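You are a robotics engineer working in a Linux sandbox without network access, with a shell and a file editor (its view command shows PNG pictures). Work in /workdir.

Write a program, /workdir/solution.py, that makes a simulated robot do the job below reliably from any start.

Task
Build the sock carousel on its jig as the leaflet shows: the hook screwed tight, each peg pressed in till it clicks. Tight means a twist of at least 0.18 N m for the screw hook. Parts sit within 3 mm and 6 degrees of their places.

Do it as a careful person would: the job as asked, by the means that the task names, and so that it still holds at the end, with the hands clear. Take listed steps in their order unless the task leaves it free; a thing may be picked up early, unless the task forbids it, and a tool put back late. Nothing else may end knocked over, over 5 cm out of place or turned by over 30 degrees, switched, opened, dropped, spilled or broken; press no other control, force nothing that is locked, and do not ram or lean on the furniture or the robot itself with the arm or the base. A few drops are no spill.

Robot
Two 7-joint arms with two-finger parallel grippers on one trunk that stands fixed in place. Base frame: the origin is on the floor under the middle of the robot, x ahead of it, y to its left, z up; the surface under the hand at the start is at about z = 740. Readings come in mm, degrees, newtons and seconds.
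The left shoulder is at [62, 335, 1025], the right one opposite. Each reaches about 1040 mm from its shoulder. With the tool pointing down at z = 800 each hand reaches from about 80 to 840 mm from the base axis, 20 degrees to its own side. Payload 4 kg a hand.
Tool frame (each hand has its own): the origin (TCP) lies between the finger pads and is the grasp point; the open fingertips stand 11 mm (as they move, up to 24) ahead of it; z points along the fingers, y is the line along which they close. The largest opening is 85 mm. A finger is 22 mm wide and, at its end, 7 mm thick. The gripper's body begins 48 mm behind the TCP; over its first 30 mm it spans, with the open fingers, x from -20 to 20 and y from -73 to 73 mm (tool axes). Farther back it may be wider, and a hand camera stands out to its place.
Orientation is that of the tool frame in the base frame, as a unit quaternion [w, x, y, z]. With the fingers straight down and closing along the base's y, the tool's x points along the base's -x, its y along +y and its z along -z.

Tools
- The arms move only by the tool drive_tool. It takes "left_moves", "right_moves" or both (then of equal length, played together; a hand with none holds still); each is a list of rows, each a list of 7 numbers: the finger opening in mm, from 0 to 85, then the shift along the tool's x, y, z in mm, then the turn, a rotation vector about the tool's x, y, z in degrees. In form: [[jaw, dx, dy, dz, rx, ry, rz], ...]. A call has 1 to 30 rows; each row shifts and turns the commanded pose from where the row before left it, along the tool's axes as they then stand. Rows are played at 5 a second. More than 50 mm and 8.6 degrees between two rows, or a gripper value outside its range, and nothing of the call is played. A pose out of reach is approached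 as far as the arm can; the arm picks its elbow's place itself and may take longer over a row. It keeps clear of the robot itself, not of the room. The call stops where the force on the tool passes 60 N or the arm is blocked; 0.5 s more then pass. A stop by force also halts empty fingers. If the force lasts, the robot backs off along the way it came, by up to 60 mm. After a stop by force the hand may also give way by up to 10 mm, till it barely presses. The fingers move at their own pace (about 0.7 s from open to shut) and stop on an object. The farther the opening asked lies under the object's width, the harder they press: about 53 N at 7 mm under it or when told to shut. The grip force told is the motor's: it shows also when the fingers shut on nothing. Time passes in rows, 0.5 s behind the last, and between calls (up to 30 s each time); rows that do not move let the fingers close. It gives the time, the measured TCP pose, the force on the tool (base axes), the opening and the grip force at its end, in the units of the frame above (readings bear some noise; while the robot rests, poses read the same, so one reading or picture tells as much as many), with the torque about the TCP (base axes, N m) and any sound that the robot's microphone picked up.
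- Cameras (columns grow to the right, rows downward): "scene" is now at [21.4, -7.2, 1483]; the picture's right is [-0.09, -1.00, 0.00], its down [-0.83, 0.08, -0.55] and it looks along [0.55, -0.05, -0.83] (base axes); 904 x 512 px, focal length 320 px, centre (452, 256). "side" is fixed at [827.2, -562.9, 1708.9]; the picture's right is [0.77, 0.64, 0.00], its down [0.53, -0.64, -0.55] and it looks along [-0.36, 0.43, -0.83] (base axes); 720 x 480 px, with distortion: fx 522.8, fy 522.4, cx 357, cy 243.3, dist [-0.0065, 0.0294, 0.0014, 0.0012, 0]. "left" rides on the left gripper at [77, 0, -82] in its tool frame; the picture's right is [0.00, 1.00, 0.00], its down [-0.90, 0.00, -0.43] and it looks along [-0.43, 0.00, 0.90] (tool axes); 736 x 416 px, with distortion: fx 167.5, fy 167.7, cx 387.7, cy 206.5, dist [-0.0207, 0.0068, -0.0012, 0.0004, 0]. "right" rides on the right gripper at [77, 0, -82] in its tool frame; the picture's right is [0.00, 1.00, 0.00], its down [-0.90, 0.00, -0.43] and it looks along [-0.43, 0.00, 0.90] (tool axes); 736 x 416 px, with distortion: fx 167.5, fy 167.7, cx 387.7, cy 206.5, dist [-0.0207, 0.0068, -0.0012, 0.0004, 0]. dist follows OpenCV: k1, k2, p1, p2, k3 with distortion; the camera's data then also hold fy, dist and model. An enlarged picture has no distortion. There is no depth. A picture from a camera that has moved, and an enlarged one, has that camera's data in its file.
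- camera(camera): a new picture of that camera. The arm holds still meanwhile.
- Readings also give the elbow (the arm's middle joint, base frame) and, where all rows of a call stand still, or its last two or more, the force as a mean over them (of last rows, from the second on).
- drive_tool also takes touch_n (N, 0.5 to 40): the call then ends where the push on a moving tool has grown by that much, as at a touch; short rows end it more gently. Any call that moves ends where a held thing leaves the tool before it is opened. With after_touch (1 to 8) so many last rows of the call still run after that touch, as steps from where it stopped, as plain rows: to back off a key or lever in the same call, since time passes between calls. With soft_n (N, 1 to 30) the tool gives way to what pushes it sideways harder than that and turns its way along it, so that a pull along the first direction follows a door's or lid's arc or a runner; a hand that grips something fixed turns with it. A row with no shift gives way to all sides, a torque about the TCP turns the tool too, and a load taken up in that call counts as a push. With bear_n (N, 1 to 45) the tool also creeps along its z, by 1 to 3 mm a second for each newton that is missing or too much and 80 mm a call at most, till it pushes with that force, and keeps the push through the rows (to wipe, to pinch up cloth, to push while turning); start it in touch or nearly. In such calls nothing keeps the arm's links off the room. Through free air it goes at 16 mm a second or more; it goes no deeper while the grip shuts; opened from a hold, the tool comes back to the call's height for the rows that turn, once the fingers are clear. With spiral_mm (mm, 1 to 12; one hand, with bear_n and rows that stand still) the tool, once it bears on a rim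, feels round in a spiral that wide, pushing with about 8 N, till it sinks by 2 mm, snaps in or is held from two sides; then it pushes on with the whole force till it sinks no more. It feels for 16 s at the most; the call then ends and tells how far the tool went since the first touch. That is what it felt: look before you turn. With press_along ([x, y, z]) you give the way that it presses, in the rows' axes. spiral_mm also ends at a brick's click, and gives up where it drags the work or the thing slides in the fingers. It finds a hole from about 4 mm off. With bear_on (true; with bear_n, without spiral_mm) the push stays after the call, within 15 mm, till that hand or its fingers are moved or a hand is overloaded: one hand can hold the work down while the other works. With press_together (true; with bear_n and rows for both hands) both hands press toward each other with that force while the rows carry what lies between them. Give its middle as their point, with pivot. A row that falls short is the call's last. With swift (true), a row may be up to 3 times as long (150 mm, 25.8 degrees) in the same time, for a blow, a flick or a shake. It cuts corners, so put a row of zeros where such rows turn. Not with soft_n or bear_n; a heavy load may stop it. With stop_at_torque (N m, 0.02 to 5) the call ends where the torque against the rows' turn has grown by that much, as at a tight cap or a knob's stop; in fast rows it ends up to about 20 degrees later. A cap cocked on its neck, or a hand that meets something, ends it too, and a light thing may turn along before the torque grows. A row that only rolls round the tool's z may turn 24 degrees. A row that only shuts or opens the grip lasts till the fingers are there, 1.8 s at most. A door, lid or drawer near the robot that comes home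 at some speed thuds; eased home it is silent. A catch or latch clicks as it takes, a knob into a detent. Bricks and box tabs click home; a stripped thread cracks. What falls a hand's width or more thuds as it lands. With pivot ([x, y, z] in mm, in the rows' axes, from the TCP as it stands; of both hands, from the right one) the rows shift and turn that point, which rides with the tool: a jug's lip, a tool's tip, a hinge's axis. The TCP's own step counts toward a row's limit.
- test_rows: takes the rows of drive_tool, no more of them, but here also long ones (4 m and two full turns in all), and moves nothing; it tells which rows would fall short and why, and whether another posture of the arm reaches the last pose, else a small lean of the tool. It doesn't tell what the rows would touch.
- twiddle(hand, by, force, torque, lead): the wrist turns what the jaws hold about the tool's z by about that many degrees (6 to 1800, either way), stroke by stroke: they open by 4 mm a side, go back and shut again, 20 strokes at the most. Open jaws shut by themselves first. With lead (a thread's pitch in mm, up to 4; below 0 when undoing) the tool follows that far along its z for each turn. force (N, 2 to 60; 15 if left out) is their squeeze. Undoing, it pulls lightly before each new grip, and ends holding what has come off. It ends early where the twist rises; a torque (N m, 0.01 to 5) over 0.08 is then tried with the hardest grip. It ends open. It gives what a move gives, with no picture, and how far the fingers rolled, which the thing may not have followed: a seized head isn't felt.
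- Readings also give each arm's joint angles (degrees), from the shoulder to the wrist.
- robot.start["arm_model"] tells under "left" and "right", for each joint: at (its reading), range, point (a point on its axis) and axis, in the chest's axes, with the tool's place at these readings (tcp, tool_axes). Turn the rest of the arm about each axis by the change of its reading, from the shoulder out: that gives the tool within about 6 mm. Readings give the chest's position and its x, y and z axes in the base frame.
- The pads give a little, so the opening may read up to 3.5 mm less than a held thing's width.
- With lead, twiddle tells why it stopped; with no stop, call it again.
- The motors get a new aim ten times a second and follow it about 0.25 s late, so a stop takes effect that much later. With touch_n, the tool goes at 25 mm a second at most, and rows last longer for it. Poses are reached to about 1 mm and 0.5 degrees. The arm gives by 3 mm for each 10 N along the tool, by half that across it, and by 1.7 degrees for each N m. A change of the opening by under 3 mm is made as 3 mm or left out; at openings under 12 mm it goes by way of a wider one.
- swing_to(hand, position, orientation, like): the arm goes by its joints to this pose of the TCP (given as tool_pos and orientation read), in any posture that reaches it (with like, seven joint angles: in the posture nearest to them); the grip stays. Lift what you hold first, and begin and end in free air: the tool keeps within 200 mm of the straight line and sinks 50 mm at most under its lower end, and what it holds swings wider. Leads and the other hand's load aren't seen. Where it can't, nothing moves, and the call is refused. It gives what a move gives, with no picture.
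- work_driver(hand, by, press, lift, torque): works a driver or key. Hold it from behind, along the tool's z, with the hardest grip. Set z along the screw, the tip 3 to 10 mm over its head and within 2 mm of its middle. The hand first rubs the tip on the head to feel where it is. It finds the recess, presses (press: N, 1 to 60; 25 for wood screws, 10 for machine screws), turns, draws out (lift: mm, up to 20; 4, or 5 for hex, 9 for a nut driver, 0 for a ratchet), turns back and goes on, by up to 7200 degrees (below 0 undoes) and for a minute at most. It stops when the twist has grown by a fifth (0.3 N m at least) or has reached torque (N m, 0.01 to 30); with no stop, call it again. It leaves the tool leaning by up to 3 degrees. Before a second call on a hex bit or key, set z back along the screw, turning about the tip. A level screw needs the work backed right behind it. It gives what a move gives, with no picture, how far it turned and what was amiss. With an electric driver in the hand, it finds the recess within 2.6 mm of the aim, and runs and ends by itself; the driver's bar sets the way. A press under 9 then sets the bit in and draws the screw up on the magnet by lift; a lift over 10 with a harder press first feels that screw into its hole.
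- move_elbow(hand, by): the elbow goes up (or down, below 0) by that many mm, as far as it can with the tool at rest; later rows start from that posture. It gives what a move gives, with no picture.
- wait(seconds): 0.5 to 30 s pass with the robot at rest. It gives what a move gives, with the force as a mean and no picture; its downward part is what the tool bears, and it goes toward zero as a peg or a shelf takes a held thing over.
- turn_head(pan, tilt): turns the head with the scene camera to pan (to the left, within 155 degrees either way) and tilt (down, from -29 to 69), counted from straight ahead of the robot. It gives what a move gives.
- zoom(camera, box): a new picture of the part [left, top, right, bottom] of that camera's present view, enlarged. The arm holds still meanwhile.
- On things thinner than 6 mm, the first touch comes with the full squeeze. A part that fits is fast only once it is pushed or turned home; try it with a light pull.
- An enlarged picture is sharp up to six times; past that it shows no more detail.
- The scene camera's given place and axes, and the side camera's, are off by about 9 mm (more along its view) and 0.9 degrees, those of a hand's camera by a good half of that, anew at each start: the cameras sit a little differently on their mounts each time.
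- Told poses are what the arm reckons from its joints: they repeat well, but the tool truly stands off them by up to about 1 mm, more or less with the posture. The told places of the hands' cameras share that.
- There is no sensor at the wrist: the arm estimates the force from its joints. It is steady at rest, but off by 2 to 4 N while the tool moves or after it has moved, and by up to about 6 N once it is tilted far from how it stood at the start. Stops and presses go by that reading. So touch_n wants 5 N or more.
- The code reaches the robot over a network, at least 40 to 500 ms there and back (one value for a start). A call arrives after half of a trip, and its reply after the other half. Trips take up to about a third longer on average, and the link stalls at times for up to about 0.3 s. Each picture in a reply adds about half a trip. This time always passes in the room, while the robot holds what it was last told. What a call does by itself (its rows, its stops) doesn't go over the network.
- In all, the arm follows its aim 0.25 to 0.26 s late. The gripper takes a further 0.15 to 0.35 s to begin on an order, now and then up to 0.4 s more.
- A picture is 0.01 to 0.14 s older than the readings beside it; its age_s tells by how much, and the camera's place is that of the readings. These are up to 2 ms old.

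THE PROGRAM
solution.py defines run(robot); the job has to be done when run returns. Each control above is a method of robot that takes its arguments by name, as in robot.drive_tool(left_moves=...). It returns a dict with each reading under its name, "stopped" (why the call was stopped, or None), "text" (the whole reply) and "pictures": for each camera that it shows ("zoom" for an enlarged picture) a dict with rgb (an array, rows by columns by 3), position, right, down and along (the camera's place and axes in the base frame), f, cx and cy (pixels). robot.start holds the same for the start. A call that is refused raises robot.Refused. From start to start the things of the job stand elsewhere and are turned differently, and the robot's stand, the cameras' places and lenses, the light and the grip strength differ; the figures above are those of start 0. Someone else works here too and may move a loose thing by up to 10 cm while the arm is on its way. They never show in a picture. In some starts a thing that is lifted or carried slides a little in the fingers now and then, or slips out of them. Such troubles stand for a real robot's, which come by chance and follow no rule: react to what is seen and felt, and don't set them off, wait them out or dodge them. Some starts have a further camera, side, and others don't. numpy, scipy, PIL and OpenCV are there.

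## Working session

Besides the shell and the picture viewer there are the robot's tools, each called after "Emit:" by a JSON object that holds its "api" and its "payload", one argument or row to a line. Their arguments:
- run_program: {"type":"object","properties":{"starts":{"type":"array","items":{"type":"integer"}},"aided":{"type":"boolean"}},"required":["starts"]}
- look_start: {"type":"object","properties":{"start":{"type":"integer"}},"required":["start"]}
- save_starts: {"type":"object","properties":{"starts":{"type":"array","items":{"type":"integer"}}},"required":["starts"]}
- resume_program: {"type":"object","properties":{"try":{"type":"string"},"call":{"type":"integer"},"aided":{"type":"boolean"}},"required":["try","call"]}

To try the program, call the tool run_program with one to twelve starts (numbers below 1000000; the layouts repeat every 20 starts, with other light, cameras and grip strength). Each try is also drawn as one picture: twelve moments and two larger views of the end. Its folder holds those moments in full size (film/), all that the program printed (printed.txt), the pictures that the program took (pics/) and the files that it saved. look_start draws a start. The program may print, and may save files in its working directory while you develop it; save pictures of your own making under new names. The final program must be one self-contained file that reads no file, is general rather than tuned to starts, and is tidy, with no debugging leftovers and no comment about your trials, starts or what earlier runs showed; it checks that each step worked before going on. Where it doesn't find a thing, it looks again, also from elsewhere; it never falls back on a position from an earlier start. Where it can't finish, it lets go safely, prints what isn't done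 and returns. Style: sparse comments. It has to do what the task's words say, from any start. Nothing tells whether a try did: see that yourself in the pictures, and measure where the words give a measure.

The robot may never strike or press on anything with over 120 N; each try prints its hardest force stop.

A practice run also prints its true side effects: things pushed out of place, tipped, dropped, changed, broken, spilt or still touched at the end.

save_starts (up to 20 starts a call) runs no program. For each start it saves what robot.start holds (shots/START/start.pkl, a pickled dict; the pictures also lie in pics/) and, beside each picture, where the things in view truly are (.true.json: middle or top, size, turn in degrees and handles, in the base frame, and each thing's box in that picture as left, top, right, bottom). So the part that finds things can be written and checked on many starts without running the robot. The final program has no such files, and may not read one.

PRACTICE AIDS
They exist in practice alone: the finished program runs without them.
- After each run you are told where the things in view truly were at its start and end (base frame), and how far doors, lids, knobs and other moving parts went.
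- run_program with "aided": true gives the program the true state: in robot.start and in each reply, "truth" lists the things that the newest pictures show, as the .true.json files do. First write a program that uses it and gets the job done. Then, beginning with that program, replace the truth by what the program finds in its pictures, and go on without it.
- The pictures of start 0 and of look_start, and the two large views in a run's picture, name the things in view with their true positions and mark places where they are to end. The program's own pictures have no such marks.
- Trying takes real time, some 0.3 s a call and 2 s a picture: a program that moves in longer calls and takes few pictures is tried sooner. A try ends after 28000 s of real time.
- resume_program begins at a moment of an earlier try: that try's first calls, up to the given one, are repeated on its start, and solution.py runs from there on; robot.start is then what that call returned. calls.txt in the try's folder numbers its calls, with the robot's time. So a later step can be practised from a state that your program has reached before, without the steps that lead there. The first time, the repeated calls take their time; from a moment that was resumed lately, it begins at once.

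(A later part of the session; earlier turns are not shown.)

```bash
cd /workdir && cat src/h_job.py
```

```text
# ---------------------------------------------------------------- the job

TIGHT = 0.55    # N m as read, which leaves room for the reading's error
PUSH = 32.0     # N on the hook that keep the hub from turning on its key
THREAD = 9.0    # a hook that stands less than this too high has the stud in its nut
FRONT = 190.0   # the table ends less than this before the jig's middle
EASY = 3.0      # a way for a peg that costs more than this is better split between the hands
PATIENCE = 14   # attempts at one step


class GiveUp(Exception):
    """The job can't be finished."""


def sits(views, kind, goal, expected=False):
    """Whether the pictures show a part in its seat. One that is expected may be partly hidden."""
    score, T = match([view.keyed(kind.colour) for view in views], kind.shape, goal, (2, 2, 3, 2, 2, 4), (6, *FINE))
    return within(kind, T, goal) and (score > 0.3 if expected else score > SURE and coloured(views, kind, T))


def within(kind, T, goal):
    heights = (apply(T, kind.shape.cloud) - apply(goal, kind.shape.cloud))[:, 2]
    return np.abs(heights).max() < kind.slack and np.linalg.norm((T - goal)[:2, 3]) < 5


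class Bench:
    """What stands on the table, and moves among it."""

    def __init__(self, robot):
        self.robot = robot
        self.hands = [Hand(robot, "left"), Hand(robot, "right")]
        self.jig = self.rest = self.leaflet = None
        self.seats = carousel()
        self.loose = []
        self.doubted = []       # spots where a part wasn't what it had seemed from above

    def other(self, hand):
        return self.hands[hand is self.hands[0]]

    def holder(self):
        return next((hand for hand in self.hands if hand.part), None)

    def room(self, hand, without=None, colour=None):
        """All that stands on the table but one part or seat, or only what has the colour."""
        jig = self.jig if hand.jig is None else hand.jig
        things = [(JIG, jig, "wood"), (REST, self.rest, "wood"), (LEAFLET, self.leaflet, "white")]
        things += [(part.kind.shape, part.pose, part.kind.colour) for part in self.loose if part is not without]
        things += [(seat.kind.shape, jig @ seat.place, seat.kind.colour)
                   for seat in self.seats if seat.filled and seat is not without]
        s = Shape()
        for shape, T, own in things:
            if T is not None and colour in (None, own):
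                s.add(shape, T, False)
        return s

    def masked(self, views, without=None):
        return [view.behind(self.room(view.hand, without)) for view in views]

    def travel(self, hand, goal, *onward, alone=True):
        """Goes to the goal; False, with no move, where that or the poses after it can't be reached."""
        other = self.other(hand)
        if alone:
            self.park(other)
        poses = route(hand, goal, self.room(hand).add(gripper_shape(other.gap), other.pose).add(other.load, other.pose))
        if poses is None or not hand.can([*poses, *onward]):
            return False
        if not hand.go(*poses):
            raise Mishap(f"the {hand.side} hand was stopped on its way")
        hand.aim = hand.pose
        return True

    def approach(self, stance, alone=True):
        if not self.travel(stance.hand, stance.above, stance.tool, alone=alone):
            stance.hand.failed.append(stance.tool)
            raise Blocked(f"the {stance.hand.side} hand can't get there that way")

    def park(self, hand):
        """Takes the hand out of the way, and its arm back into the usual posture."""
        goal = downward(430, 480 * hand.sign, 1020, 180 + 30 * hand.sign)
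        if apart(hand.pose, goal)[0] > 30 and not self.travel(hand, goal, alone=False):
            hand.go(hand.within_reach(shift(z=max(1060 - hand.aim[2, 3], 0)) @ hand.aim), step=20)
        elif np.abs(np.subtract(hand.read("joint angles"), PARKED))[:6].max() < 100:
            return
        hand.swing(goal, PARKED)

    def overhead(self, stations):
        """Pictures straight down from high over the table."""
        views = []
        for hand in self.hands:
            for x, y in stations:
                poses = [downward(x, y * hand.sign, 1080, yaw) for yaw in (90, -90)]
                if self.travel(hand, min(poses, key=lambda T: apart(T, hand.pose)[1] + 20 * hand.strain(T))):
                    views.append(hand.zoom((hand.lens["cx"], 0), 0.6))
        return views

    def circle(self, hand, middle, points):
        """Pictures of the points from all round."""
        room, views = self.room(hand), []
        outward = np.degrees(np.arctan2(*(middle - hand.shoulder)[1::-1]))
        sense = np.sign(hand.posture(hand.pose)[2]) or 1
        for roll, lean in zip(np.linspace(140, -140, 7) * sense, (18, -15, 15, -20, 0, 20, -15)):
            for distance, share in product((250, 320), (1, 0.5, 0, -0.5)):
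                T = turn(z=outward + 180 + roll) @ turn(y=lean * share) @ FLIP @ CAMERA
                T = hand.within_reach(shift(*middle - T[:3, 3]) @ T @ shift(z=-distance) @ inv(CAMERA))
                if spare(room, [T], 85, hand.load.cloud) > 20 and hand.posture(T)[1] < 112 and self.travel(hand, T):
                    views.append(hand.look(points, 15))
                    break
        if len(views) < 3:
            raise Blocked(f"the {hand.side} hand finds too few places to look from")
        return views

    def viewer(self, spot):
        return min(self.hands, key=lambda hand: np.linalg.norm(spot - hand.shoulder) + 250 * bool(hand.part))

    def calibrate(self, hand):
        """Finds how the hand's camera truly sits, from pictures of the jig. Each told pose may be a little off."""
        views = self.circle(hand, apply(self.jig, (0, 0, 50)), apply(self.jig, JIG.cloud))
        views = [view.behind(REST.moved(self.rest)) for view in views]

        def stage(v):
            hand.mount, hand.jig = shift(z=depth) @ nudge(v[:6]), self.jig @ nudge(v[6:12])
            return [(view, JIG, hand.jig @ nudge(off)) for view, off in zip(views, v[12:].reshape(-1, 6))]

        spread = (5, 5, 7, 0.6, 0.6, 0.6, 12, 12, 3, 0.2, 0.2, 3) + (0.8, 0.8, 0.8, 0.1, 0.1, 0.1) * len(views)
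        for depth in (0, 12, -12):
            if solve(stage, spread, (24, 20, 16, 14, 12, 10, 8, 6, 4, 3, 2, 1.5, 1, 0.7, 0.7))[1] > SURE:
                return
        hand.mount, hand.jig = np.eye(4), None
        raise Mishap(f"the {hand.side} camera doesn't show the jig clearly")

    def survey(self):
        """Finds all that is on the table, looking from more places while something is missing."""
        views, reviewed, self.loose = [], False, []
        for stations in (((480, 80), (480, 380)), ((620, 250), (420, 210)), ((640, 430), (420, 470))):
            views += self.overhead(stations)
            if self.find_stands(views):
                if any(hand.jig is None for hand in self.hands):
                    for hand in self.hands[::-1]:
                        if hand.jig is None:
                            self.calibrate(hand)
                    self.find_stands(views)
                elif not reviewed:
                    views += self.review()
                reviewed = True
                self.find_parts(views)
                self.hunt(views)
                if not self.missing():
                    return
        if not reviewed:
            raise Mishap("the jig, the peg rest or the leaflet isn't seen")

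    def find_stands(self, views):
        survey, seen = Survey(views), self.hands[0].jig
        jig = survey.jig() if seen is None else seen
        if jig is None:
            return False
        self.jig = shift(*jig[:2, 3], TABLE) @ turn(z=45 + wrap(heading(jig) - 45, 90))
        survey.known = self.built()
        rest, leaflet = survey.rest(), survey.leaflet()
        self.rest = self.rest if rest is None else rest
        self.leaflet = self.leaflet if leaflet is None else leaflet
        return self.rest is not None and self.leaflet is not None

    def built(self):
        s = JIG.moved(self.jig)
        for seat in self.seats:
            if seat.filled:
                s.add(seat.kind.shape, self.jig @ seat.place, False)
        return s

    def missing(self):
        """The kinds of the parts that are still needed and haven't been found."""
        wanted = [seat.kind for seat in self.seats if not seat.filled]
        for part in self.loose + [hand.part for hand in self.hands if hand.part]:
            if part.kind in wanted:
                wanted.remove(part.kind)
        return wanted

    def find_parts(self, views):
        """Finds the parts that stand in the rest or lie on the table in a usual way."""
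        def trusted(parts):
            return [part for part in parts if all(np.linalg.norm(part.middle - spot) > 25 for spot in self.doubted)]

        survey = Survey(views)
        survey.known = self.built()
        self.loose = trusted(survey.pegs(self.rest))
        survey.known.add(REST, self.rest).add(LEAFLET, self.leaflet)
        self.loose += trusted(survey.lying(self.missing()))

    def hunt(self, views):
        """Looks from all round at whatever has the colour of a missing part."""
        for kind in dict.fromkeys(self.missing()):
            spots = traces(self.masked(views), kind.colour, self.room(self.hands[0], colour=kind.colour))
            spots = [spot for spot in spots if self.jig[0, 3] - FRONT < spot[0] < BOUNDS[1, 0]]
            for spot in spots[:self.missing().count(kind) + 2]:
                if kind in self.missing():
                    self.study(kind, spot)

    def study(self, kind, spot):
        hand = self.viewer(spot)
        reach = np.ptp(kind.shape.cloud, axis=0).max() / 2 + 10
        try:
            views = self.masked(self.circle(hand, spot, spot + reach * np.vstack([np.eye(3), -np.eye(3)])))
        except Blocked:
            return self.park(hand)
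        score, T = stray_pose(views, kind, spot, self.room(hand, colour=kind.colour))
        if score > SURE and coloured(views, kind, T):
            if kind.shape is COVER and tilt(T) > 90:
                T = T @ shift(z=10) @ turn(x=180)
            seat = next((seat for seat in self.open_seats()
                         if seat.kind is kind and within(kind, T, hand.jig @ seat.place)), None)
            if seat:
                seat.fill(True)
            else:
                self.loose.append(Part(kind, T, stray=True))

    def open_seats(self):
        """The seats that the present step may have filled, and those whose parts nothing holds down yet."""
        now = next(seat.kind for seat in self.seats if not seat.done)
        last = next((seat.kind for seat in self.seats[::-1] if seat.filled), None)
        return [seat for seat in self.seats if (seat.kind is now and not seat.done and now.shape is not HOOK)
                or (seat.kind is last and last.shape in (HUB, ARM))]

    def review(self):
        """Sees which of the open seats hold their parts, and returns the pictures."""
        middle = apply(self.jig, (0, 0, 95))
        hand = self.viewer(middle)
        views = self.circle(hand, middle, [apply(self.jig @ turn(z=a), (150, 0, 95)) for a in range(0, 360, 90)])
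        for seat in self.open_seats():
            seat.fill(sits(self.masked(views, seat), seat.kind, hand.jig @ seat.place, seat.filled))
        return views


class Carrier(Bench):
    """Picks parts up, passes them from hand to hand and sets them down."""

    def like(self, seat):
        """The seat, and the other empty ones of its kind."""
        return [seat] + [s for s in self.seats if s.kind is seat.kind and not s.filled and s is not seat]

    def seat_stances(self, hand, seat, grips):
        goals = [hand.jig @ seat.place @ turn(z=a) for a in seat.kind.turns]
        return stances(hand, goals, grips, self.room(hand), seat.kind.entry + 14)

    def takes(self, part, more=Shape()):
        grips, rooms = part.grips(), {hand: self.room(hand, part).add(more) for hand in self.hands}
        return [take for hand, room in rooms.items() if not covered(part, room)
                for take in stances(hand, [part.pose], grips, room)]

    def gives(self, seat):
        return [give for hand in self.hands for give in self.seat_stances(hand, seat, seat.kind.grips)]

    def best_pass(self, kind, giver, hold, gives):
        """The other hand's grip, the openings and the part's pose for passing it on, and the cost."""
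        taker, room = self.other(giver), self.room(giver)
        by_grip = {}
        for give in sorted(gives, key=lambda give: give.strain):
            if give.hand is taker:
                by_grip.setdefault(give.grip, []).append(give)
        usable = ((grip, jaws) for grip, options in by_grip.items()
                  if (jaws := passing_jaws(hold, grip)) and easiest(options))
        best, least = None, np.inf
        for grip, jaws in islice(usable, 8):
            pose, cost = meeting(kind.shape, giver, hold, taker, grip, room, max(self.jig[0, 3] - 60, 400))
            if cost + grip.cost < least:
                best, least = (grip, jaws, pose), cost + grip.cost
        return best, least

    def plan_pick(self, seat, parts):
        """The part to pick up for the seat and the stance for it, leaving suitable parts for its like."""
        parts = parts or [part for part in self.loose if part.kind is seat.kind]
        takes, gives = [self.takes(part) for part in parts], [self.gives(s) for s in self.like(seat)[:len(parts)]]
        costs = [[min(direct(mine, ends)[1], 12) for mine in takes] for ends in gives]
        first = linear_sum_assignment(costs)[1][0] if parts else None
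        for k in sorted(range(len(parts)), key=lambda k: (not parts[k].stray, k != first)):
            take = direct(takes[k], gives[0])[0] or self.indirect(seat.kind, takes[k], gives[0])
            if take:
                return parts[k], take
        raise Mishap(f"no {seat.kind.name} is seen where a hand can get at it")

    def indirect(self, kind, takes, gives):
        """The best pick for passing the part to the other hand, or else for setting it down elsewhere."""
        free = (take for take in sorted(takes, key=lambda take: take.strain) if take.squeeze < np.inf)
        return cheapest((take.strain + take.squeeze + 0.25,
                         lambda t=take: min(self.best_pass(kind, t.hand, t.grip, gives)[1] / 4, 5), take)
                        for take in islice(free, 20))[0]

    def sight(self, hand, part, lies):
        """Looks closely at a loose part and corrects its pose; returns by how much."""
        kind, before = part.kind, part.pose
        views = self.masked([hand.look(apply(part.pose, kind.shape.cloud), 14).keyed(kind.colour)], part)
        if part.lie:
            ground = part.pose @ inv(part.lie.pose)
            ground[2, 3] = hand.jig[2, 3]
            score, lie, ground = best_near(lambda T: best_lie(views, lies, T, (8, 6, *FINE)), ground, 7)
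            pose = ground @ lie.pose
        else:
            lie, spot = None, shift(*part.middle)
< truncated lines 299-472 >
...k at what carries it."""
        hand, goal, base = stance.hand, stance.pose, seat.base
        shape, T = (base.kind.shape, hand.jig @ base.place) if base else (JIG, hand.jig)
        views = [hand.look(apply(T, shape.cloud))]
        if base:
            views = self.masked(views, base)
        if len(views[0].visible(shape, T)[0]) < 40:
            return goal
        spread = (2, 2, 0, 0, 0, 0 if shape is COVER else 3)
        share, found = best_near(lambda U: fit(views, shape, U, spread)[::-1], T, 3.5)
        if share < 0.4:
            hand.failed.append(stance.tool)
            raise Mishap(f"the place for the {seat.kind.name} doesn't look as it should")
        if seat.kind.shape is ARM:
            pin = apply(goal, (-66, 0, 0))
            return shift(*apply(found @ inv(T), pin) - pin) @ goal
        return found @ inv(T) @ goal

    def insert(self, hand, seat, stance):
        """Lowers the held part into the seat, trying a little to each side where it catches."""
        kind = seat.kind
        self.approach(stance)
        offsets, limit = 0.8 * np.array([(0, 0), (0, 0), (0, 1), (0, -1), (1, 0), (-1, 0)]), kind.slack
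        if kind.shape is HOOK:
            offsets, limit = 2.2 * offsets[:, ::-1], THREAD
        for dx, dy in offsets:
            self.check_held(hand)
            goal = self.locate(seat, stance)
            tool = goal @ shift(dx, dy) @ hand.hold.pose @ hand.bias
            hand.go(shift(z=stance.hover) @ tool @ inv(hand.pose) @ hand.aim, step=10)
            hand.settle(shift(z=kind.entry + 2) @ tool)
            hand.go(shift(z=-kind.entry - (3 if kind.shape is PEG else 5)) @ hand.aim,
                    step=max(1.5, kind.entry / 27), touch_n=7)
            if (hand.pose - tool)[2, 3] < limit or (kind.shape is HOOK and self.caught(hand, seat.base)):
                return goal
            hand.rise(stance.hover - (hand.pose - tool)[2, 3], 6)
            hand.aim = hand.pose
        hand.misses += 1
        hand.failed.append(stance.tool)
        raise Mishap(f"the {kind.name} doesn't go in")

    def caught(self, hand, cover):
        """Whether the hook has caught on the stud, so that a light pull lifts the cover."""
        def level():
            views = self.masked([hand.look(apply(T, COVER.cloud))], cover)
            fits = [fit(views, COVER, shift(z=z) @ T, (2, 2, 4, 0, 0, 0)) for z in (0, 6)]
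            return max(fits, key=lambda fitted: fitted[1])[0][2, 3]

        T = hand.jig @ cover.place
        before = level()
        hand.rise(5, 2.5)
        if lifted := level() - before > 2:
            hand.rise(-5, 2.5)
        return lifted

    def inspect(self, hand, seat, goal):
        if not sits(self.masked([hand.look(apply(goal, seat.kind.shape.cloud))], seat), seat.kind, goal):
            raise Mishap(f"the {seat.kind.name} doesn't seem to sit in its place")

    def fill(self, wanted, parts=None):
        """Brings a part to the wanted seat, or else to one like it, passing it on where that helps."""
        hand = self.holder() or self.fetch(partial(self.plan_pick, wanted, parts))
        for seat in self.like(wanted) if hand.misses < MISSES else ():
            options = self.seat_stances(hand, seat, [hand.hold])
            if seat.kind.shape is HOOK:     # the first stroke needs the wrist's whole range
                options = [stance for stance in options if 115 < hand.posture(stance.tool)[2] < 150]
            if stance := easiest(options):
                return self.put(hand, seat, stance)
            if self.pass_on(hand, seat):
                return
        self.set_down(hand)

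    def put(self, hand, seat, stance):
        clicks = hand.clicks
        goal = self.insert(hand, seat, stance)
        if seat.kind.shape is HOOK:
            return self.screw(hand, seat, True)
        hand.release(stance.jaw)
        hand.rise(45)
        self.inspect(hand, seat, goal)
        seat.fill(True)
        seat.done |= hand.clicks > clicks

    def fit_hook(self, seat):
        """Puts the hook on the stud and screws it down, or goes on where it already stands there."""
        for part in self.loose:
            T = inv(self.jig @ seat.place) @ part.pose
            if part.kind is seat.kind and np.hypot(*T[:2, 3]) < 5 and tilt(T) < 8 and abs(T[2, 3]) < 12:
                part.pose = self.jig @ seat.place @ shift(*T[:3, 3]) @ turn(z=heading(T))
                hand = self.grasp(lambda: (part, easiest(t for t in self.takes(part) if t.grip in RING_GRIPS)))
                return self.screw(hand, seat, T[2, 3] > 6)
        self.fill(seat)

    def twist(self, hand, angle, drop=0.0, **options):
        """Rolls the tool about its axis; clockwise from above is positive."""
        start, n = hand.aim, int(np.ceil(abs(angle) / (12 if options else 22.5)))
        return hand.go(*[start @ shift(z=drop * k / n) @ turn(z=angle * k / n) for k in range(1, n + 1)],
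                       spin=24, **options)

    def regrip(self, hand, low):
        """Takes the hook's ring anew, by half turns, with the wrist's roll just above `low`."""
        part, back = hand.part, (hand.posture(hand.aim)[2] - low) // 180 * 180
        if back:
            hand.release(62)
            self.twist(hand, back)
            hand.grip(0)
            hand.part, hand.hold.pose = part, hand.hold.pose @ turn(z=back)
            hand.check_hold()

    def tighten(self, hand):
        """Tightens the snug hook with the hub in the middle of its play on the key.

        Turning back drags the hub to one end of the play; a push keeps it in the middle afterward.
        """
        def must(moved):
            if not moved:
                raise Mishap("the hand was stopped while it turned the hook")

        self.regrip(hand, -115)
        must(self.twist(hand, -78) and self.twist(hand, 3.8))
        hand.pause()
        slack, unloaded = max(hand.read("torque")[2], -0.15), hand.force[2]
        must(hand.go(hand.aim @ shift(z=10), step=3))
        depth = 10 * PUSH / np.clip(hand.force[2] - unloaded, 13, PUSH)
        must(hand.go(hand.aim @ shift(z=depth - 10), step=3) and self.twist(hand, 40))
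        for _ in range(18):
            must(self.twist(hand, 4))
            hand.pause()
            if tight := hand.read("torque")[2] - slack > TIGHT:
                self.twist(hand, -3)
                break
        hand.rise((hand.pose - hand.aim)[2, 3], 6)      # any higher would lift the hub off its key
        return tight

    def screw(self, hand, seat, fresh):
        """Screws the hook, which the hand holds on the stud, down till it is tight."""
        try:
            if fresh:
                hand.go(hand.aim @ shift(z=4.5), step=1.5)
                self.twist(hand, hand.posture(hand.aim)[2] + 95, 3)
            for _ in range(18):
                self.regrip(hand, -20)
                free = self.twist(hand, hand.posture(hand.aim)[2] + 95, 0.7, stop_at_torque=0.3)
                if not free and self.tighten(hand):
                    break
            else:
                raise Mishap("the hook doesn't get tight")
            yaw = heading(inv(hand.jig) @ hand.pose @ inv(hand.hold.pose))
        finally:
            hand.release(40)
            hand.rise(70)
        seat.place = shift(z=seat.place[2, 3]) @ turn(z=yaw)
        self.inspect(hand, seat, hand.jig @ seat.place)
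        seat.fill(True)

    def press(self, seats):
        """Presses pegs home with shut fingertips. Of two, each hand holds the carousel down for the other."""
        options = [[stance for hand in self.hands
                    for stance in stances(hand, [hand.jig @ seat.place], THUMBS, self.room(hand, seat), 25)]
                   for seat in seats]
        chosen, _ = cheapest((sum(s.strain for s in group), partial(crowding, group), group)
                             for group in product(*options) if len({s.hand for s in group}) == len(group))
        if chosen is None:
            raise Mishap(f"a {seats[0].kind.name} can't be reached to press it")
        hands, tops = [stance.hand for stance in chosen], {}
        for seat, stance, hand in zip(seats, chosen, hands):
            hand.jaw = 0.0
            self.approach(stance, alone=not tops)
            tops[hand] = self.locate(seat, stance) @ stance.grip.pose @ hand.bias
        for hand in hands:
            hand.go(shift(z=5) @ tops[hand] @ inv(hand.pose) @ hand.aim, step=6)
            hand.pause()
        unloaded = {hand: hand.force for hand in hands}
        pressing = [hand for hand, seat in zip(hands, seats) if not seat.done]
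        due, full = self.clicks + len(pressing), set()
        self.together(hands, -10)
        for hand in pressing * 2:       # a click may come from the other hand's peg
            if self.clicks < due and hand not in full and self.push(hand, unloaded[hand], tops[hand]):
                full.add(hand)
        for seat in seats:
            seat.done |= self.clicks >= due or (seat.forced and len(full) == len(pressing))
            seat.forced |= len(full) == len(pressing)
        self.together(hands, 40)
        if not all(seat.done for seat in seats):
            for stance in chosen:
                stance.hand.failed.append(stance.tool)
            raise Mishap(f"a {seats[0].kind.name} didn't click")

    @property
    def clicks(self):
        return sum(hand.clicks for hand in self.hands)

    def push(self, hand, unloaded, top):
        """Pushes a peg till a click. True where, with none, it bore more than any catch needs."""
        start, clicks, force = hand.aim, hand.clicks, np.zeros(3)
        while hand.clicks == clicks and force[2] < 49 and (start - hand.aim)[2, 3] < 45:
            if not hand.go(shift(*np.clip(force[:2] / 5, -1, 1), -3 if force[2] < 40 else -1.5) @ hand.aim):
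                break
            hand.pause()
            force = hand.force - unloaded
        on_top = abs((hand.pose - top)[2, 3]) < 7
        hand.go(start, step=5)
        return on_top and force[2] > 45 and hand.clicks == clicks

    def together(self, hands, height):
        """Moves the hands up or down at once."""
        moves = {}
        for hand in hands:
            moves[f"{hand.side}_moves"], aims = hand.rows([shift(z=height * k / 6) @ hand.aim for k in range(1, 7)])
            hand.aim = aims[-1]
        reply = self.robot.drive_tool(**moves)
        hands[0].clicks += clicks_in(reply)
        for hand in hands:
            hand.reply = reply
        if reply["stopped"]:
            raise Mishap("the hands were stopped at the pegs")

    def advance(self):
        """Takes the next step of the leaflet, the seats farthest from the pegs' hand first."""
        kind = next(seat.kind for seat in self.seats if not seat.done)
        shoulder = self.hands[int(self.rest[1, 3] < self.jig[1, 3])].shoulder
        todo = sorted((seat for seat in self.seats if seat.kind is kind and not seat.done),
                      key=lambda seat: -np.linalg.norm((self.jig @ seat.place)[:3, 3] - shoulder))
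        empty, holder = [seat for seat in todo if not seat.filled], self.holder()
        if holder and (holder.part.kind is not kind or not empty):
            self.set_down(holder)
        elif kind.shape is HOOK:
            self.fit_hook(todo[0])
        elif holder or kind.shape is not PEG:
            self.fill(empty[0])
        elif not todo[0].filled:
            self.fill_slot(*todo)
        elif kind is KINDS["red"]:
            self.press(todo[:1])
        else:
            pegs = [seat for seat in self.seats if seat.kind.shape is PEG and seat.done]
            self.press([todo[0], min(pegs, key=lambda seat: seat.place[:2, 3] @ todo[0].place[:2, 3])])

    def fill_slot(self, far, *nearer):
        """A peg for a slot that is hard to serve goes by way of a near one, where the other hand takes it."""
        def suited(parts, seat):
            gives = self.gives(seat)
            costs = [direct(self.takes(part), gives)[1] for part in parts]
            least = min(costs, default=np.inf)
            return least, [part for part, cost in zip(parts, costs) if cost <= max(least, EASY)]

        pegs = [part for part in self.loose if part.kind is far.kind]
        pegs = [part for part in pegs if part.stray] or pegs
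        straight, best = suited(pegs, far)
        for near in nearer[::-1] if straight > EASY else ():
            part = Part(near.kind, self.jig @ near.place)
            was, near.filled = near.filled, False
            if suited([part], far)[0] < straight - 1:
                if was:
                    self.loose.append(part)
                    return self.fill(far, [part])
                cost, parts = suited(pegs, near)
                if cost < EASY:
                    return self.fill(near, parts)
            near.filled = was
        return self.fill(far, best)

    def withdraw(self):
        """Takes both hands out of the way, wherever they were stopped."""
        for hand in sorted(self.hands, key=lambda hand: bool(hand.part)):
            hand.pause()
            hand.aim = hand.pose
            hand.check_hold()
            if hand.pose[2, 3] < 1000:
                away = shift(z=40) @ hand.aim if hand.part else hand.aim @ shift(z=-BACK)
                hand.go(hand.within_reach(away), step=5, touch_n=12)
        for hand in sorted(self.hands, key=lambda hand: bool(hand.part)):
            self.park(hand)
            if not hand.part and hand.gap < 80:
                hand.grip(85)

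    def build(self):
        astray, lost, best, attempts = True, True, 0, 0
        while not all(seat.done for seat in self.seats):
            progress = sum(seat.filled + seat.done for seat in self.seats)
            if progress > best:
                best, attempts, self.doubted = progress, 0, []
                for hand in self.hands:
                    hand.failed = []
            attempts += 1
            if attempts > PATIENCE:
                raise GiveUp("one step failed again and again")
            try:
                if astray:
                    self.withdraw()
                if lost:
                    self.survey()
                    if not self.holder():
                        self.make_way()
                astray = lost = False
                self.advance()
            except (Mishap, self.robot.Refused) as mishap:
                print(f"Trying again: {mishap}.")
                astray, lost = True, lost or not isinstance(mishap, Blocked)
                if getattr(mishap, "spot", None) is not None:
                    self.doubted.append(mishap.spot)

    def finish(self):
        """Sets down what is still held and takes the hands away."""
        for _ in range(4):
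            try:
                self.withdraw()
                if not self.holder():
                    return
                self.set_down(self.holder())
            except (Mishap, GiveUp, self.robot.Refused) as mishap:
                print(f"Clearing up: {mishap}.")
```

```bash
cd /workdir && sed -n 295,475p src/h_job.py
```

```text
            score, lie, ground = best_near(lambda T: best_lie(views, lies, T, (8, 6, *FINE)), ground, 7)
            pose = ground @ lie.pose
        else:
            lie, spot = None, shift(*part.middle)
            shape = kind.shape.moved(inv(spot) @ before)
            score, T = max((match(views, shape, spot @ shift(x, y), (10, 10, 1.5, 0, 0, 10), (8, 6, *FINE))
                            for x, y in ((0, 0), *product((4, -4), (4, -4)))), key=lambda entry: entry[0])
            pose = T @ inv(spot) @ before
        if score < SURE or not coloured(views, kind, pose):
            raise Mishap(f"the {kind.name} isn't where it was", part.middle)
        part.pose, part.lie = pose, lie
        return max(apart(before, pose))

    def grasp(self, plan):
        """Grips the part that plan() names, planning anew if it lies otherwise than thought."""
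        for _ in range(4):
            part, take = plan()
            if take is None:
                break
            hand, grip = take.hand, take.grip
            hand.jaw = take.jaw
            self.approach(take)
            if self.sight(hand, part, part.kind.lies) > 8:
                continue
            tool = part.pose @ grip.pose @ hand.bias
            hand.go(shift(z=HOVER - 8) @ tool)
            hand.go(tool, step=8, touch_n=8)
            if (hand.pose - tool)[2, 3] > 3:
                hand.failed.append(tool)
                raise Mishap(f"the fingers met something on the way to the {part.kind.name}", part.middle)
            if self.sight(hand, part, [part.lie]) > 6:
                raise Mishap(f"the {part.kind.name} has moved")
            hand.grip(0)
            if abs(hand.gap - grip.width) > 4:
                hand.release(take.jaw)
                hand.failed.append(tool)
                raise Mishap(f"the fingers didn't shut squarely on the {part.kind.name}", part.middle)
            self.loose.remove(part)
            hand.part, hand.hold, hand.misses = part, Grip(grip.pose, grip.width), 0
            return hand
        raise Mishap(f"the {part.kind.name} can't be gripped", part.middle)

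    def fetch(self, plan):
        hand = self.grasp(plan)
        kind = hand.part.kind
        if not hand.rise(max(HOVER, kind.entry + 25)):
            hand.release(min(hand.gap + 14, 85))
            raise Mishap(f"the {kind.name} didn't come up")
        self.check_held(hand)
        return hand

    def check_held(self, hand):
        """Measures how the part sits in the fingers; a long slide is believed less than a short one."""
        def worth(fitted):
            explained, of = view.explained(held, fitted[0])
            return fitted[1] * np.sqrt(explained / (of + 1e-6)) - sum(apart(fitted[0], view.tool)) / 250

        held, spread = hand.load, (1.5, 0.7, 4, 1, 4, 2)
        view = hand.look(apply(hand.pose, held.cloud), 14).keyed(hand.part.kind.colour)
        view.mask = gripper_shape(hand.gap, False).moved(view.tool)
        T, share = fit([view], held, view.tool, spread)
        if share < 0.68:
            slides = product((0, -5, 5), (0,), (0, 5, -5), (0,), (0, -10, 10), (0,))
            fits = [fit([view], held, view.tool @ nudge(v), spread) for v in slides]
            T, share = max([(T, share)] + [fitted for fitted in fits if fitted[1] > 0.6], key=worth)
        if share > SURE:
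            hand.hold.pose = hand.hold.pose @ inv(T) @ view.tool

    def set_down(self, hand):
        """Lays the held part on a free spot of the table, within reach of both hands if there is one."""
        part, room = hand.part, self.room(hand)
        spots = hand.jig[:3, 3] + [(x, y, 0) for x in range(-85, 230, 45) for y in range(-585, 586, 45)]
        lowest = max(hand.load.cloud[:, 2].max(), finger_reach(hand.gap) + 2)
        ways = [(lie.pose, lie, 0) for lie in part.kind.lies if lie.yaws]
        ways.append((downward(0, 0, lowest) @ inv(hand.hold.pose), None, 14))
        if part.stray:
            under = apply(part.pose, part.kind.shape.cloud)[:, 2].min()
            ways.append((shift(*-part.middle[:2], 1 - under) @ part.pose, None, 2))
        options = []
        for (pose, lie, more), yaw in product(ways, range(0, 360, 30)):
            cells = np.unique(np.round(apply(turn(z=yaw) @ pose, part.kind.shape.cloud) / 15) * (15, 15, 0), axis=0)
            free = room.clearance(np.vstack(spots[:, None] + cells + (0, 0, 8)), 95).reshape(len(spots), -1).min(1)
            free[spots[:, 0] + cells[:, 0].min() < hand.jig[0, 3] - 130] = 0    # too near the table's edge
            for spot, width in zip(spots[free > 35], free[free > 35]):
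                stance = Stance(hand, shift(*spot) @ turn(z=yaw) @ pose, hand.hold, room, steepest=70)
                far = max(np.hypot(*(h.shoulder - spot)[:2]) for h in self.hands)
                cost = stance.strain + more + 4 * ramp(far, 600, 850) - width / 30
                options.append((cost, lambda s=stance: s.squeeze, (stance, lie)))
        found, _ = cheapest(options)
        if found is None:
            raise GiveUp(f"there is no room to set the {part.kind.name} down")
        stance, part.lie = found
        self.approach(stance)
        hand.go(shift(z=-3) @ stance.tool @ hand.bias, step=4, touch_n=6)
        hand.release(stance.jaw)
        part.pose, part.stray = stance.pose, not part.lie
        self.loose.append(part)
        hand.rise(HOVER)
        if not part.lie:
            raise Mishap(f"the {part.kind.name} may have tipped over")

    def extract(self, part, hand, grip):
        """Takes a part that is hemmed in out into the open."""
        tool, jaw = part.pose @ grip.pose, round(grip.width + 9)
        outside = tool @ shift(z=-SLANT)
        hand.failed.append(tool)
        hand.jaw = jaw
        if not self.travel(hand, outside, tool):
            raise Mishap(f"the {hand.side} hand can't get at the {part.kind.name} that way")
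        hand.go(tool, step=5, touch_n=8)
        if apart(hand.pose, tool)[0] < 5:
            hand.grip(0)
        if not hand.go(outside, step=5, touch_n=12):
            hand.grip(jaw)
            hand.go(outside, step=5, touch_n=12)
        if hand.jaw or hand.gap < 4:
            raise Mishap(f"the {part.kind.name} didn't come out")
        self.loose.remove(part)
        hand.part, hand.hold, hand.misses = part, Grip(grip.pose, hand.gap), MISSES
        self.set_down(hand)

    def make_way(self):
        """Moves parts that are hemmed in, and those that the carousel's arms would hem in."""
        for part in self.loose:
            if (part.stray or part.lie) and not easiest(self.takes(part)):
                if found := way_in(self.hands, part, self.room(self.hands[0], part)):
                    self.extract(part, *found)
                    raise Mishap(f"the {part.kind.name} may have shifted in the fingers")
                if part.lie:
                    raise Mishap(f"the {part.kind.name} seems to lie against something", part.middle)
        arms = Shape()
        for seat in self.seats:
            if seat.kind.shape is ARM and not seat.filled:
                arms.add(ARM, self.jig @ seat.place, False)
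        for part in [part for part in self.loose if part.lie and arms.solids]:
            if not easiest(self.takes(part, arms)) and easiest(self.takes(part)):
                self.set_down(self.fetch(lambda: (part, easiest(self.takes(part)))))

    def pass_on(self, giver, seat):
        """Gives the part to the other hand, in a grip that suits the seat. False where there is none."""
        taker, part = self.other(giver), giver.part
        plan, _ = self.best_pass(part.kind, giver, giver.hold, self.seat_stances(taker, seat, seat.kind.grips))
        if plan is None:
            return False
        grip, (opening, jaw), pose = plan
        for hand, tool, back in ((giver, pose @ giver.hold.pose, 0), (taker, pose @ grip.pose, BACK)):
            if not self.travel(hand, tool @ shift(z=-back), tool @ shift(z=back - BACK), alone=hand is giver):
                hand.failed.append(tool)
                raise Blocked(f"the hands can't meet to pass the {part.kind.name}")
            taker.jaw = jaw
        self.check_held(giver)
        pose = giver.pose @ inv(giver.bias) @ inv(giver.hold.pose)
        view = taker.look(apply(pose, part.kind.shape.cloud)).behind(gripper_shape(giver.gap).moved(giver.pose))
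        pose, share = fit([view.keyed(part.kind.colour)], part.kind.shape, pose, (3, 3, 3, 2, 2, 2), (8, 6, *FINE))
        tool = pose @ grip.pose @ taker.bias
        if share < 0.35:
            taker.failed.append(tool)
            raise Blocked(f"the {taker.side} camera doesn't show the {part.kind.name} clearly")
        near = taker.go(tool @ shift(z=10 - BACK)) and taker.go(tool, step=6, touch_n=8)
        if near:
            taker.grip(0)
        if not near or abs(taker.gap - grip.width) > 4:
            taker.release(jaw)
            taker.failed.append(tool)
            raise Mishap(f"the {taker.side} hand can't take the {part.kind.name}")
        taker.part, taker.hold, taker.misses = part, Grip(grip.pose, grip.width), 0
        giver.release(opening)
        giver.go(giver.aim @ shift(z=-BACK), step=12)
        self.park(giver)
        self.check_held(taker)
        return True


class Builder(Carrier):
    """Builds the parts in."""

    def locate(self, seat, stance):
        """The part's pose in the seat, corrected by a look at what carries it."""
        hand, goal, base = stance.hand, stance.pose, seat.base
        shape, T = (base.kind.shape, hand.jig @ base.place) if base else (JIG, hand.jig)
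        views = [hand.look(apply(T, shape.cloud))]
```

```bash
cd /workdir && cat src/d_view.py; cat work/t74.py
```

```text
# ---------------------------------------------------------------- pictures

class View:
    """An enlarged picture from a hand's camera; `mask` holds what stands in the way."""

    def __init__(self, picture, hand):
        self.rgb, self.f, self.hand = picture["rgb"], picture["f"], hand
        self.centre = np.array([picture["cx"], picture["cy"]]) - 0.5
        self.size = np.array(self.rgb.shape[1::-1])
        self.tone = cv2.GaussianBlur(self.rgb.astype(np.float32), (0, 0), 0.9)
        axes = np.c_[picture["right"], picture["down"], picture["along"]]
        self.told = shift(*picture["position"] - axes @ hand.offset)
        self.told[:3, :3] = Rotation.from_matrix(axes).as_matrix()
        self.tool = self.told @ inv(CAMERA)
        self.mask = Shape()

    @property
    def pose(self):
        return self.told @ self.hand.mount

    @property
    def eye(self):
        return self.pose[:3, 3]

    def behind(self, shape):
        """The same picture, with the shape in the way as well."""
        view = copy(self)
        view.mask = Shape().add(self.mask).add(shape, edges=False)
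        return view

    def keyed(self, colour):
        """The same picture; for a peg's colour, with all else blacked out."""
        view = copy(self)
        if colour in SLOTS:
            view.tone = self.tone * np.maximum(ramp(view.tints[colour], 0.1, 0.5), view.glare)[..., None]
            vars(view).pop("contrast", None)
        return view

    def project(self, points):
        q = (points - self.eye) @ self.pose[:3, :3]
        return self.centre + self.f * q[..., :2] / np.maximum(q[..., 2:], 1.0)

    def inside(self, pixels, border=3):
        return ((pixels > border) & (pixels < self.size - 1 - border)).all(-1)

    def sample(self, image, pixels):
        flat = pixels.reshape(len(pixels), -1, 2).astype(np.float32)
        parts = [cv2.remap(image, flat[k:k + 20000], None, cv2.INTER_LINEAR, borderMode=cv2.BORDER_REPLICATE)
                 for k in range(0, len(flat), 20000)]
        return np.concatenate(parts).reshape(pixels.shape[:-1] + image.shape[2:])

    def shows(self, shape, T, points):
        world = apply(T, points)
        hidden = shape.hides(apply(inv(T), self.eye), points) | self.mask.hides(self.eye, world, 0.3)
        return self.inside(self.project(world)) & ~hidden

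    def visible(self, shape, T):
        """Edge points of the shape at T that can be seen, in the shape's own frame."""
        eye = apply(inv(T), self.eye)
        points, tangents = shape.edges(eye)
        keep = self.shows(shape, T, points) & (np.abs((unit(points - eye) * tangents).sum(1)) < 0.97)
        return points[keep], tangents[keep]

    def mismarks(self, shape, T):
        """How far each mark that faces the camera has the wrong colour."""
        points = shape.marks[:, :3]
        facing = shape.clearance(points + 10 * unit(apply(inv(T), self.eye) - points)) > 3
        marks = shape.marks[facing & self.shows(shape, T, points)]
        u, v = np.round(self.project(apply(T, marks[:, :3]))).astype(int).T
        return np.abs(self.tints["teal"][v, u] - marks[:, 3])

    def normals(self, points, tangents):
        pixels = self.project(points)
        t = unit(self.project(points + 0.2 * tangents) - pixels)
        return pixels, np.stack([-t[..., 1], t[..., 0]], -1)

    def find_edges(self, points, tangents, reach):
        """Looks across each edge, `reach` mm either way, for the picture's nearest strong edge."""
        pixels, normals = self.normals(points, tangents)
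        scale = self.f / ((points - self.eye) @ self.pose[:3, 2])
        span = np.maximum(reach * scale, 2.0)[:, None]
        n = int(min(span.max(), 70)) + 2
        steps = np.arange(-n, n + 1.0)
        across = pixels[:, None] + steps[:, None] * normals[:, None]
        along = np.stack([normals[:, 1], -normals[:, 0]], -1)[:, None]
        tone = sum(self.sample(self.tone, across + k * along) for k in (-1.5, 0, 1.5)) / 3
        slope = np.linalg.norm(tone[:, 2:] - tone[:, :-2], axis=2) / 2 / (tone.mean((1, 2))[:, None] + 25)
        mid, steps = slope[:, 1:-1], steps[2:-2]
        peak = (mid >= slope[:, :-2]) & (mid > slope[:, 2:]) & (np.abs(steps) <= span)
        worth = peak * np.minimum(mid, 0.12) * np.exp(-(steps / span) ** 2)
        best, row = worth.argmax(1), np.arange(len(points))
        a, b, c = slope[row, best], slope[row, best + 1], slope[row, best + 2]
        offset = steps[best] + np.clip((a - c) / np.minimum(2 * (a - 2 * b + c), -1e-9), -1, 1)
        weight = np.clip((b - 0.012) / 0.04, 0, 1) * (worth[row, best] > 0)
        return pixels + offset[:, None] * normals, normals / scale[:, None], weight

    def region(self, shape, T):
        """Rows and columns of pixels that show the shape at T."""
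        rows, columns = np.nonzero(shape.outline(lambda points: self.project(apply(T, points)), self.size))
        some = np.linspace(0, len(rows) - 1, min(len(rows), 4999)).astype(int)
        rows, columns = rows[some], columns[some]
        rays = unit(np.c_[np.c_[columns, rows] - self.centre, np.full(len(some), self.f)]) @ self.pose[:3, :3].T
        own = shape.depth(apply(inv(T), self.eye), rays @ T[:3, :3], 0.2)
        seen = own < self.mask.depth(self.eye, rays)
        return rows[seen], columns[seen]

    def explained(self, shape, T):
        """How much of the picture's edges within its outline the shape accounts for, and of how much."""
        own = self.region(shape, T)
        points, tangents = self.visible(shape, T)
        drawn = np.ones(self.size[::-1], np.uint8)
        for along in np.linspace(-0.8, 0.8, 7):
            u, v = np.round(self.project(apply(T, points + along * tangents))).astype(int).T
            drawn[np.clip(v, 0, self.size[1] - 1), np.clip(u, 0, self.size[0] - 1)] = 0
        scale = self.f / np.linalg.norm(T[:3, 3] - self.eye)
        near = cv2.distanceTransform(drawn, cv2.DIST_L2, 3) < 1.6 + 0.7 * scale
        strength = self.contrast[own]
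        return np.array([(strength * near[own]).sum(), strength.sum()])

    @cached_property
    def contrast(self):
        slope = np.linalg.norm(np.dstack(np.gradient(self.tone, axis=(0, 1))), axis=2)
        slope /= cv2.blur(self.tone.mean(2), (9, 9)) + 25
        return ramp(slope - cv2.GaussianBlur(slope, (0, 0), 3), 0.015, 0.06)

    @cached_property
    def glare(self):
        """How far each pixel is overexposed, so that its colour tells nothing."""
        return ramp(self.tone.max(2), 235, 250) * ramp(self.tone.min(2), 130, 180)

    @cached_property
    def tints(self):
        """How much each pixel is of each of the kit's colours, from 0 to 1."""
        dark, gain = 85.0, 85 / self.hand.grey
        tone = self.tone * gain + 2
        light = tone.mean(2)
        dull = (np.ptp(tone, axis=2) < 0.22 * light) & (light > 30) & (light < 150)
        if dull.mean() > 0.15:
            dark, gain = np.median(light[dull]), gain / np.median(tone[dull] / light[dull, None], axis=0)
        tone = np.minimum(self.tone * gain, 255 * gain.min()) + 2       # highlights stay white
        r, g, b = np.moveaxis(tone / (light[..., None] + 8), 2, 0)
        grey = 1 - ramp(np.abs(r - b), 0.14, 0.26)
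        return {"teal": ramp(np.minimum(g, b) - r, 0.05, 0.13),
                "white": grey * ramp(np.log(light / dark), 0.1, 0.75),
                "wood": np.maximum(ramp(r - b, 0.05, 0.2) * ramp(light / dark, 1.0, 1.4), self.glare),
                "red": ramp((r - g) - 1.3 * (g - b), 0.08, 0.2) * ramp(r - g, 0.15, 0.3),
                "yellow": ramp((g - b) - 1.3 * (r - g), 0.1, 0.22) * ramp(g - b, 0.25, 0.4)}


def table_colour(view):
    """How the bare table looks: the commonest colour where it stands."""
    points = lattice((420, -600, TABLE), (800, 600, TABLE + 1), 10).reshape(-1, 3)
    pixels = view.project(points)
    tones = view.sample(view.tone, pixels[view.inside(pixels) & ~view.mask.hides(view.eye, points)])
    for _ in range(2):
        misses = np.abs(tones - np.median(tones, axis=0)).sum(1)
        tones = tones[misses <= np.median(misses)]
    return np.median(tones, axis=0)


def colour_share(views, shape, T, colour):
    pixels = [(view, view.region(shape, T)) for view in views]
    tints = np.concatenate([view.tints[colour][own] for view, own in pixels])
    weights = np.maximum(tints, np.concatenate([1 - 0.8 * view.glare[own] for view, own in pixels]))
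    return tints.sum() / weights.sum() if len(tints) > 20 else 0.0


def coloured(views, kind, T):
    if kind.colour == "white":      # in shadow it looks like the table
        return colour_share(views, kind.shape, T, "teal") < 0.25
    return colour_share(views, kind.shape, T, kind.colour) > 0.35


def solve(stage, spread, reaches):
    """Fits parameters so that model edges meet picture edges.

    stage(v) sets the cameras and returns (view, shape, pose) triples; `spread` is how far each
    parameter may be expected to be from zero. Returns v and the share of edges that were met.
    """
    spread = np.asarray(spread, float)
    v = np.zeros(len(spread))
    share = 0.0
    for reach in reaches:
        pairs = []
        for view, shape, T in stage(v):
            points, tangents = view.visible(shape, T)
            if len(points):
                pairs.append((points, *view.find_edges(apply(T, points), tangents @ T[:3, :3].T, reach)))
            else:
                pairs.append((points, np.zeros((0, 2)), np.zeros((0, 2)), np.zeros(0)))
        weight = np.concatenate([pair[3] for pair in pairs])
        if len(weight) < 12:
            return v, 0.0

        def misses(u):
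            return np.concatenate([((view.project(apply(T, points)) - pixels) * normals).sum(1)
                                   for (view, _, T), (points, pixels, normals, _) in zip(stage(u), pairs)])

        miss = misses(v)
        slopes = np.stack([(misses(v + 0.01 * e) - miss) / 0.01 for e in np.eye(len(v))], 1)
        step, left = np.zeros(len(v)), miss
        for soft in (reach, reach / 2, reach / 4, reach / 4):
            w = weight / (1 + (left / soft) ** 2) ** 2 / max(reach / 2, 0.5) ** 2
            step = -np.linalg.solve(slopes.T @ (slopes * w[:, None]) + np.diag(spread ** -2),
                                    slopes.T @ (w * miss) + v / spread ** 2)
            left = miss + slopes @ step
        v = v + step
        share = np.mean((weight > 0.15) & (np.abs(left) < max(reach / 2, 0.4)))
    stage(v)
    return v, share


SURE = 0.45     # the score from which a match is believed
FLAT = (20, 20, 0, 0, 0, 20)
COARSE = (8, 6, 4, 3, 2, 2)
FINE = (4, 3, 2, 1.5, 1, 0.7, 0.5)


def fit(views, shape, T, spread=FLAT, reaches=FINE):
    """Refines the pose T; `spread` is the freedom along and about the shape's own axes."""
    spread = np.asarray(spread, float)
    free = np.eye(6)[spread > 0]
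    v, share = solve(lambda u: [(view, shape, T @ nudge(u @ free)) for view in views], spread[spread > 0], reaches)
    return T @ nudge(v @ free), share


def match(views, shape, T, spread=FLAT, reaches=FINE):
    """A fit with a score, up to 1, that also counts wrong marks and edges which the shape leaves unexplained."""
    T, share = fit(views, shape, T, spread, reaches)
    explained, of = sum(view.explained(shape, T) for view in views)
    if len(shape.marks):
        wrong = np.concatenate([view.mismarks(shape, T) for view in views])
        share *= 1 - 0.6 * wrong.sum() / max(len(wrong), 6)
    return share * np.sqrt(min(explained / (of * shape.detail + 1e-6), 1)), T


def best_near(attempt, T, distance):
    """What attempt(T) gives, with a score first; where that is poor, the best of attempts from all round T."""
    found = attempt(T)
    if found[0] > 0.6:
        return found
    others = [attempt(shift(*apply(turn(z=a), (distance, 0, 0))) @ T) for a in range(0, 360, 60)]
    return max([found] + [other for other in others if other[0] > found[0] + 0.1], key=lambda entry: entry[0])


def best_lie(views, lies, ground, reaches):
    """The score, the lie and the ground pose that suit the pictures best near `ground`."""
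    tried = [(*match(views, lie.shape, ground @ turn(z=twin), FLAT, reaches), lie)
             for lie in lies for twin in lie.twins]
    score, ground, lie = max(tried, key=lambda entry: entry[0])
    return score, lie, ground


exec(open('work/rp.py').read())
run='runs/060_start1034'; L,R=stub(run,'left'),stub(run,'right')
print('BACK',BACK)
for g,t in ((279,280),(428,429),(444,445),(633,634)):
    vg=View(pic(f'{run}/pics/{g}_zoom.png'),L); v=View(pic(f'{run}/pics/{t}_zoom.png'),R)
    v.mask.add(gripper_shape(42,False),v.tool); v=v.behind(gripper_shape(12).moved(vg.tool))
    res=[]
    for k,grip in enumerate(KINDS['arm'].grips):
        T=v.tool@shift(z=BACK)@inv(grip.pose)
        if abs((inv(T)@vg.tool)[2,2])>0.1: continue
        U,s=fit([v],ARM,T,(3,3,3,2,2,2),(8,6,*FINE)); U2,s2=fit([v],ARM,T,(6,6,6,3,3,3),(16,12,8,6,*FINE))
        res.append((round(s,2),round(s2,2),k,'giver in part',(inv(T)@vg.tool)[:3,3],(inv(T)@vg.tool)[:3,2],'moved',(inv(T)@U2)[:3,3],rotvec(inv(T)@U2)))
    print(t)
    for r in sorted(res,key=lambda r:-r[1])[:5]: print('  ',*r)
```

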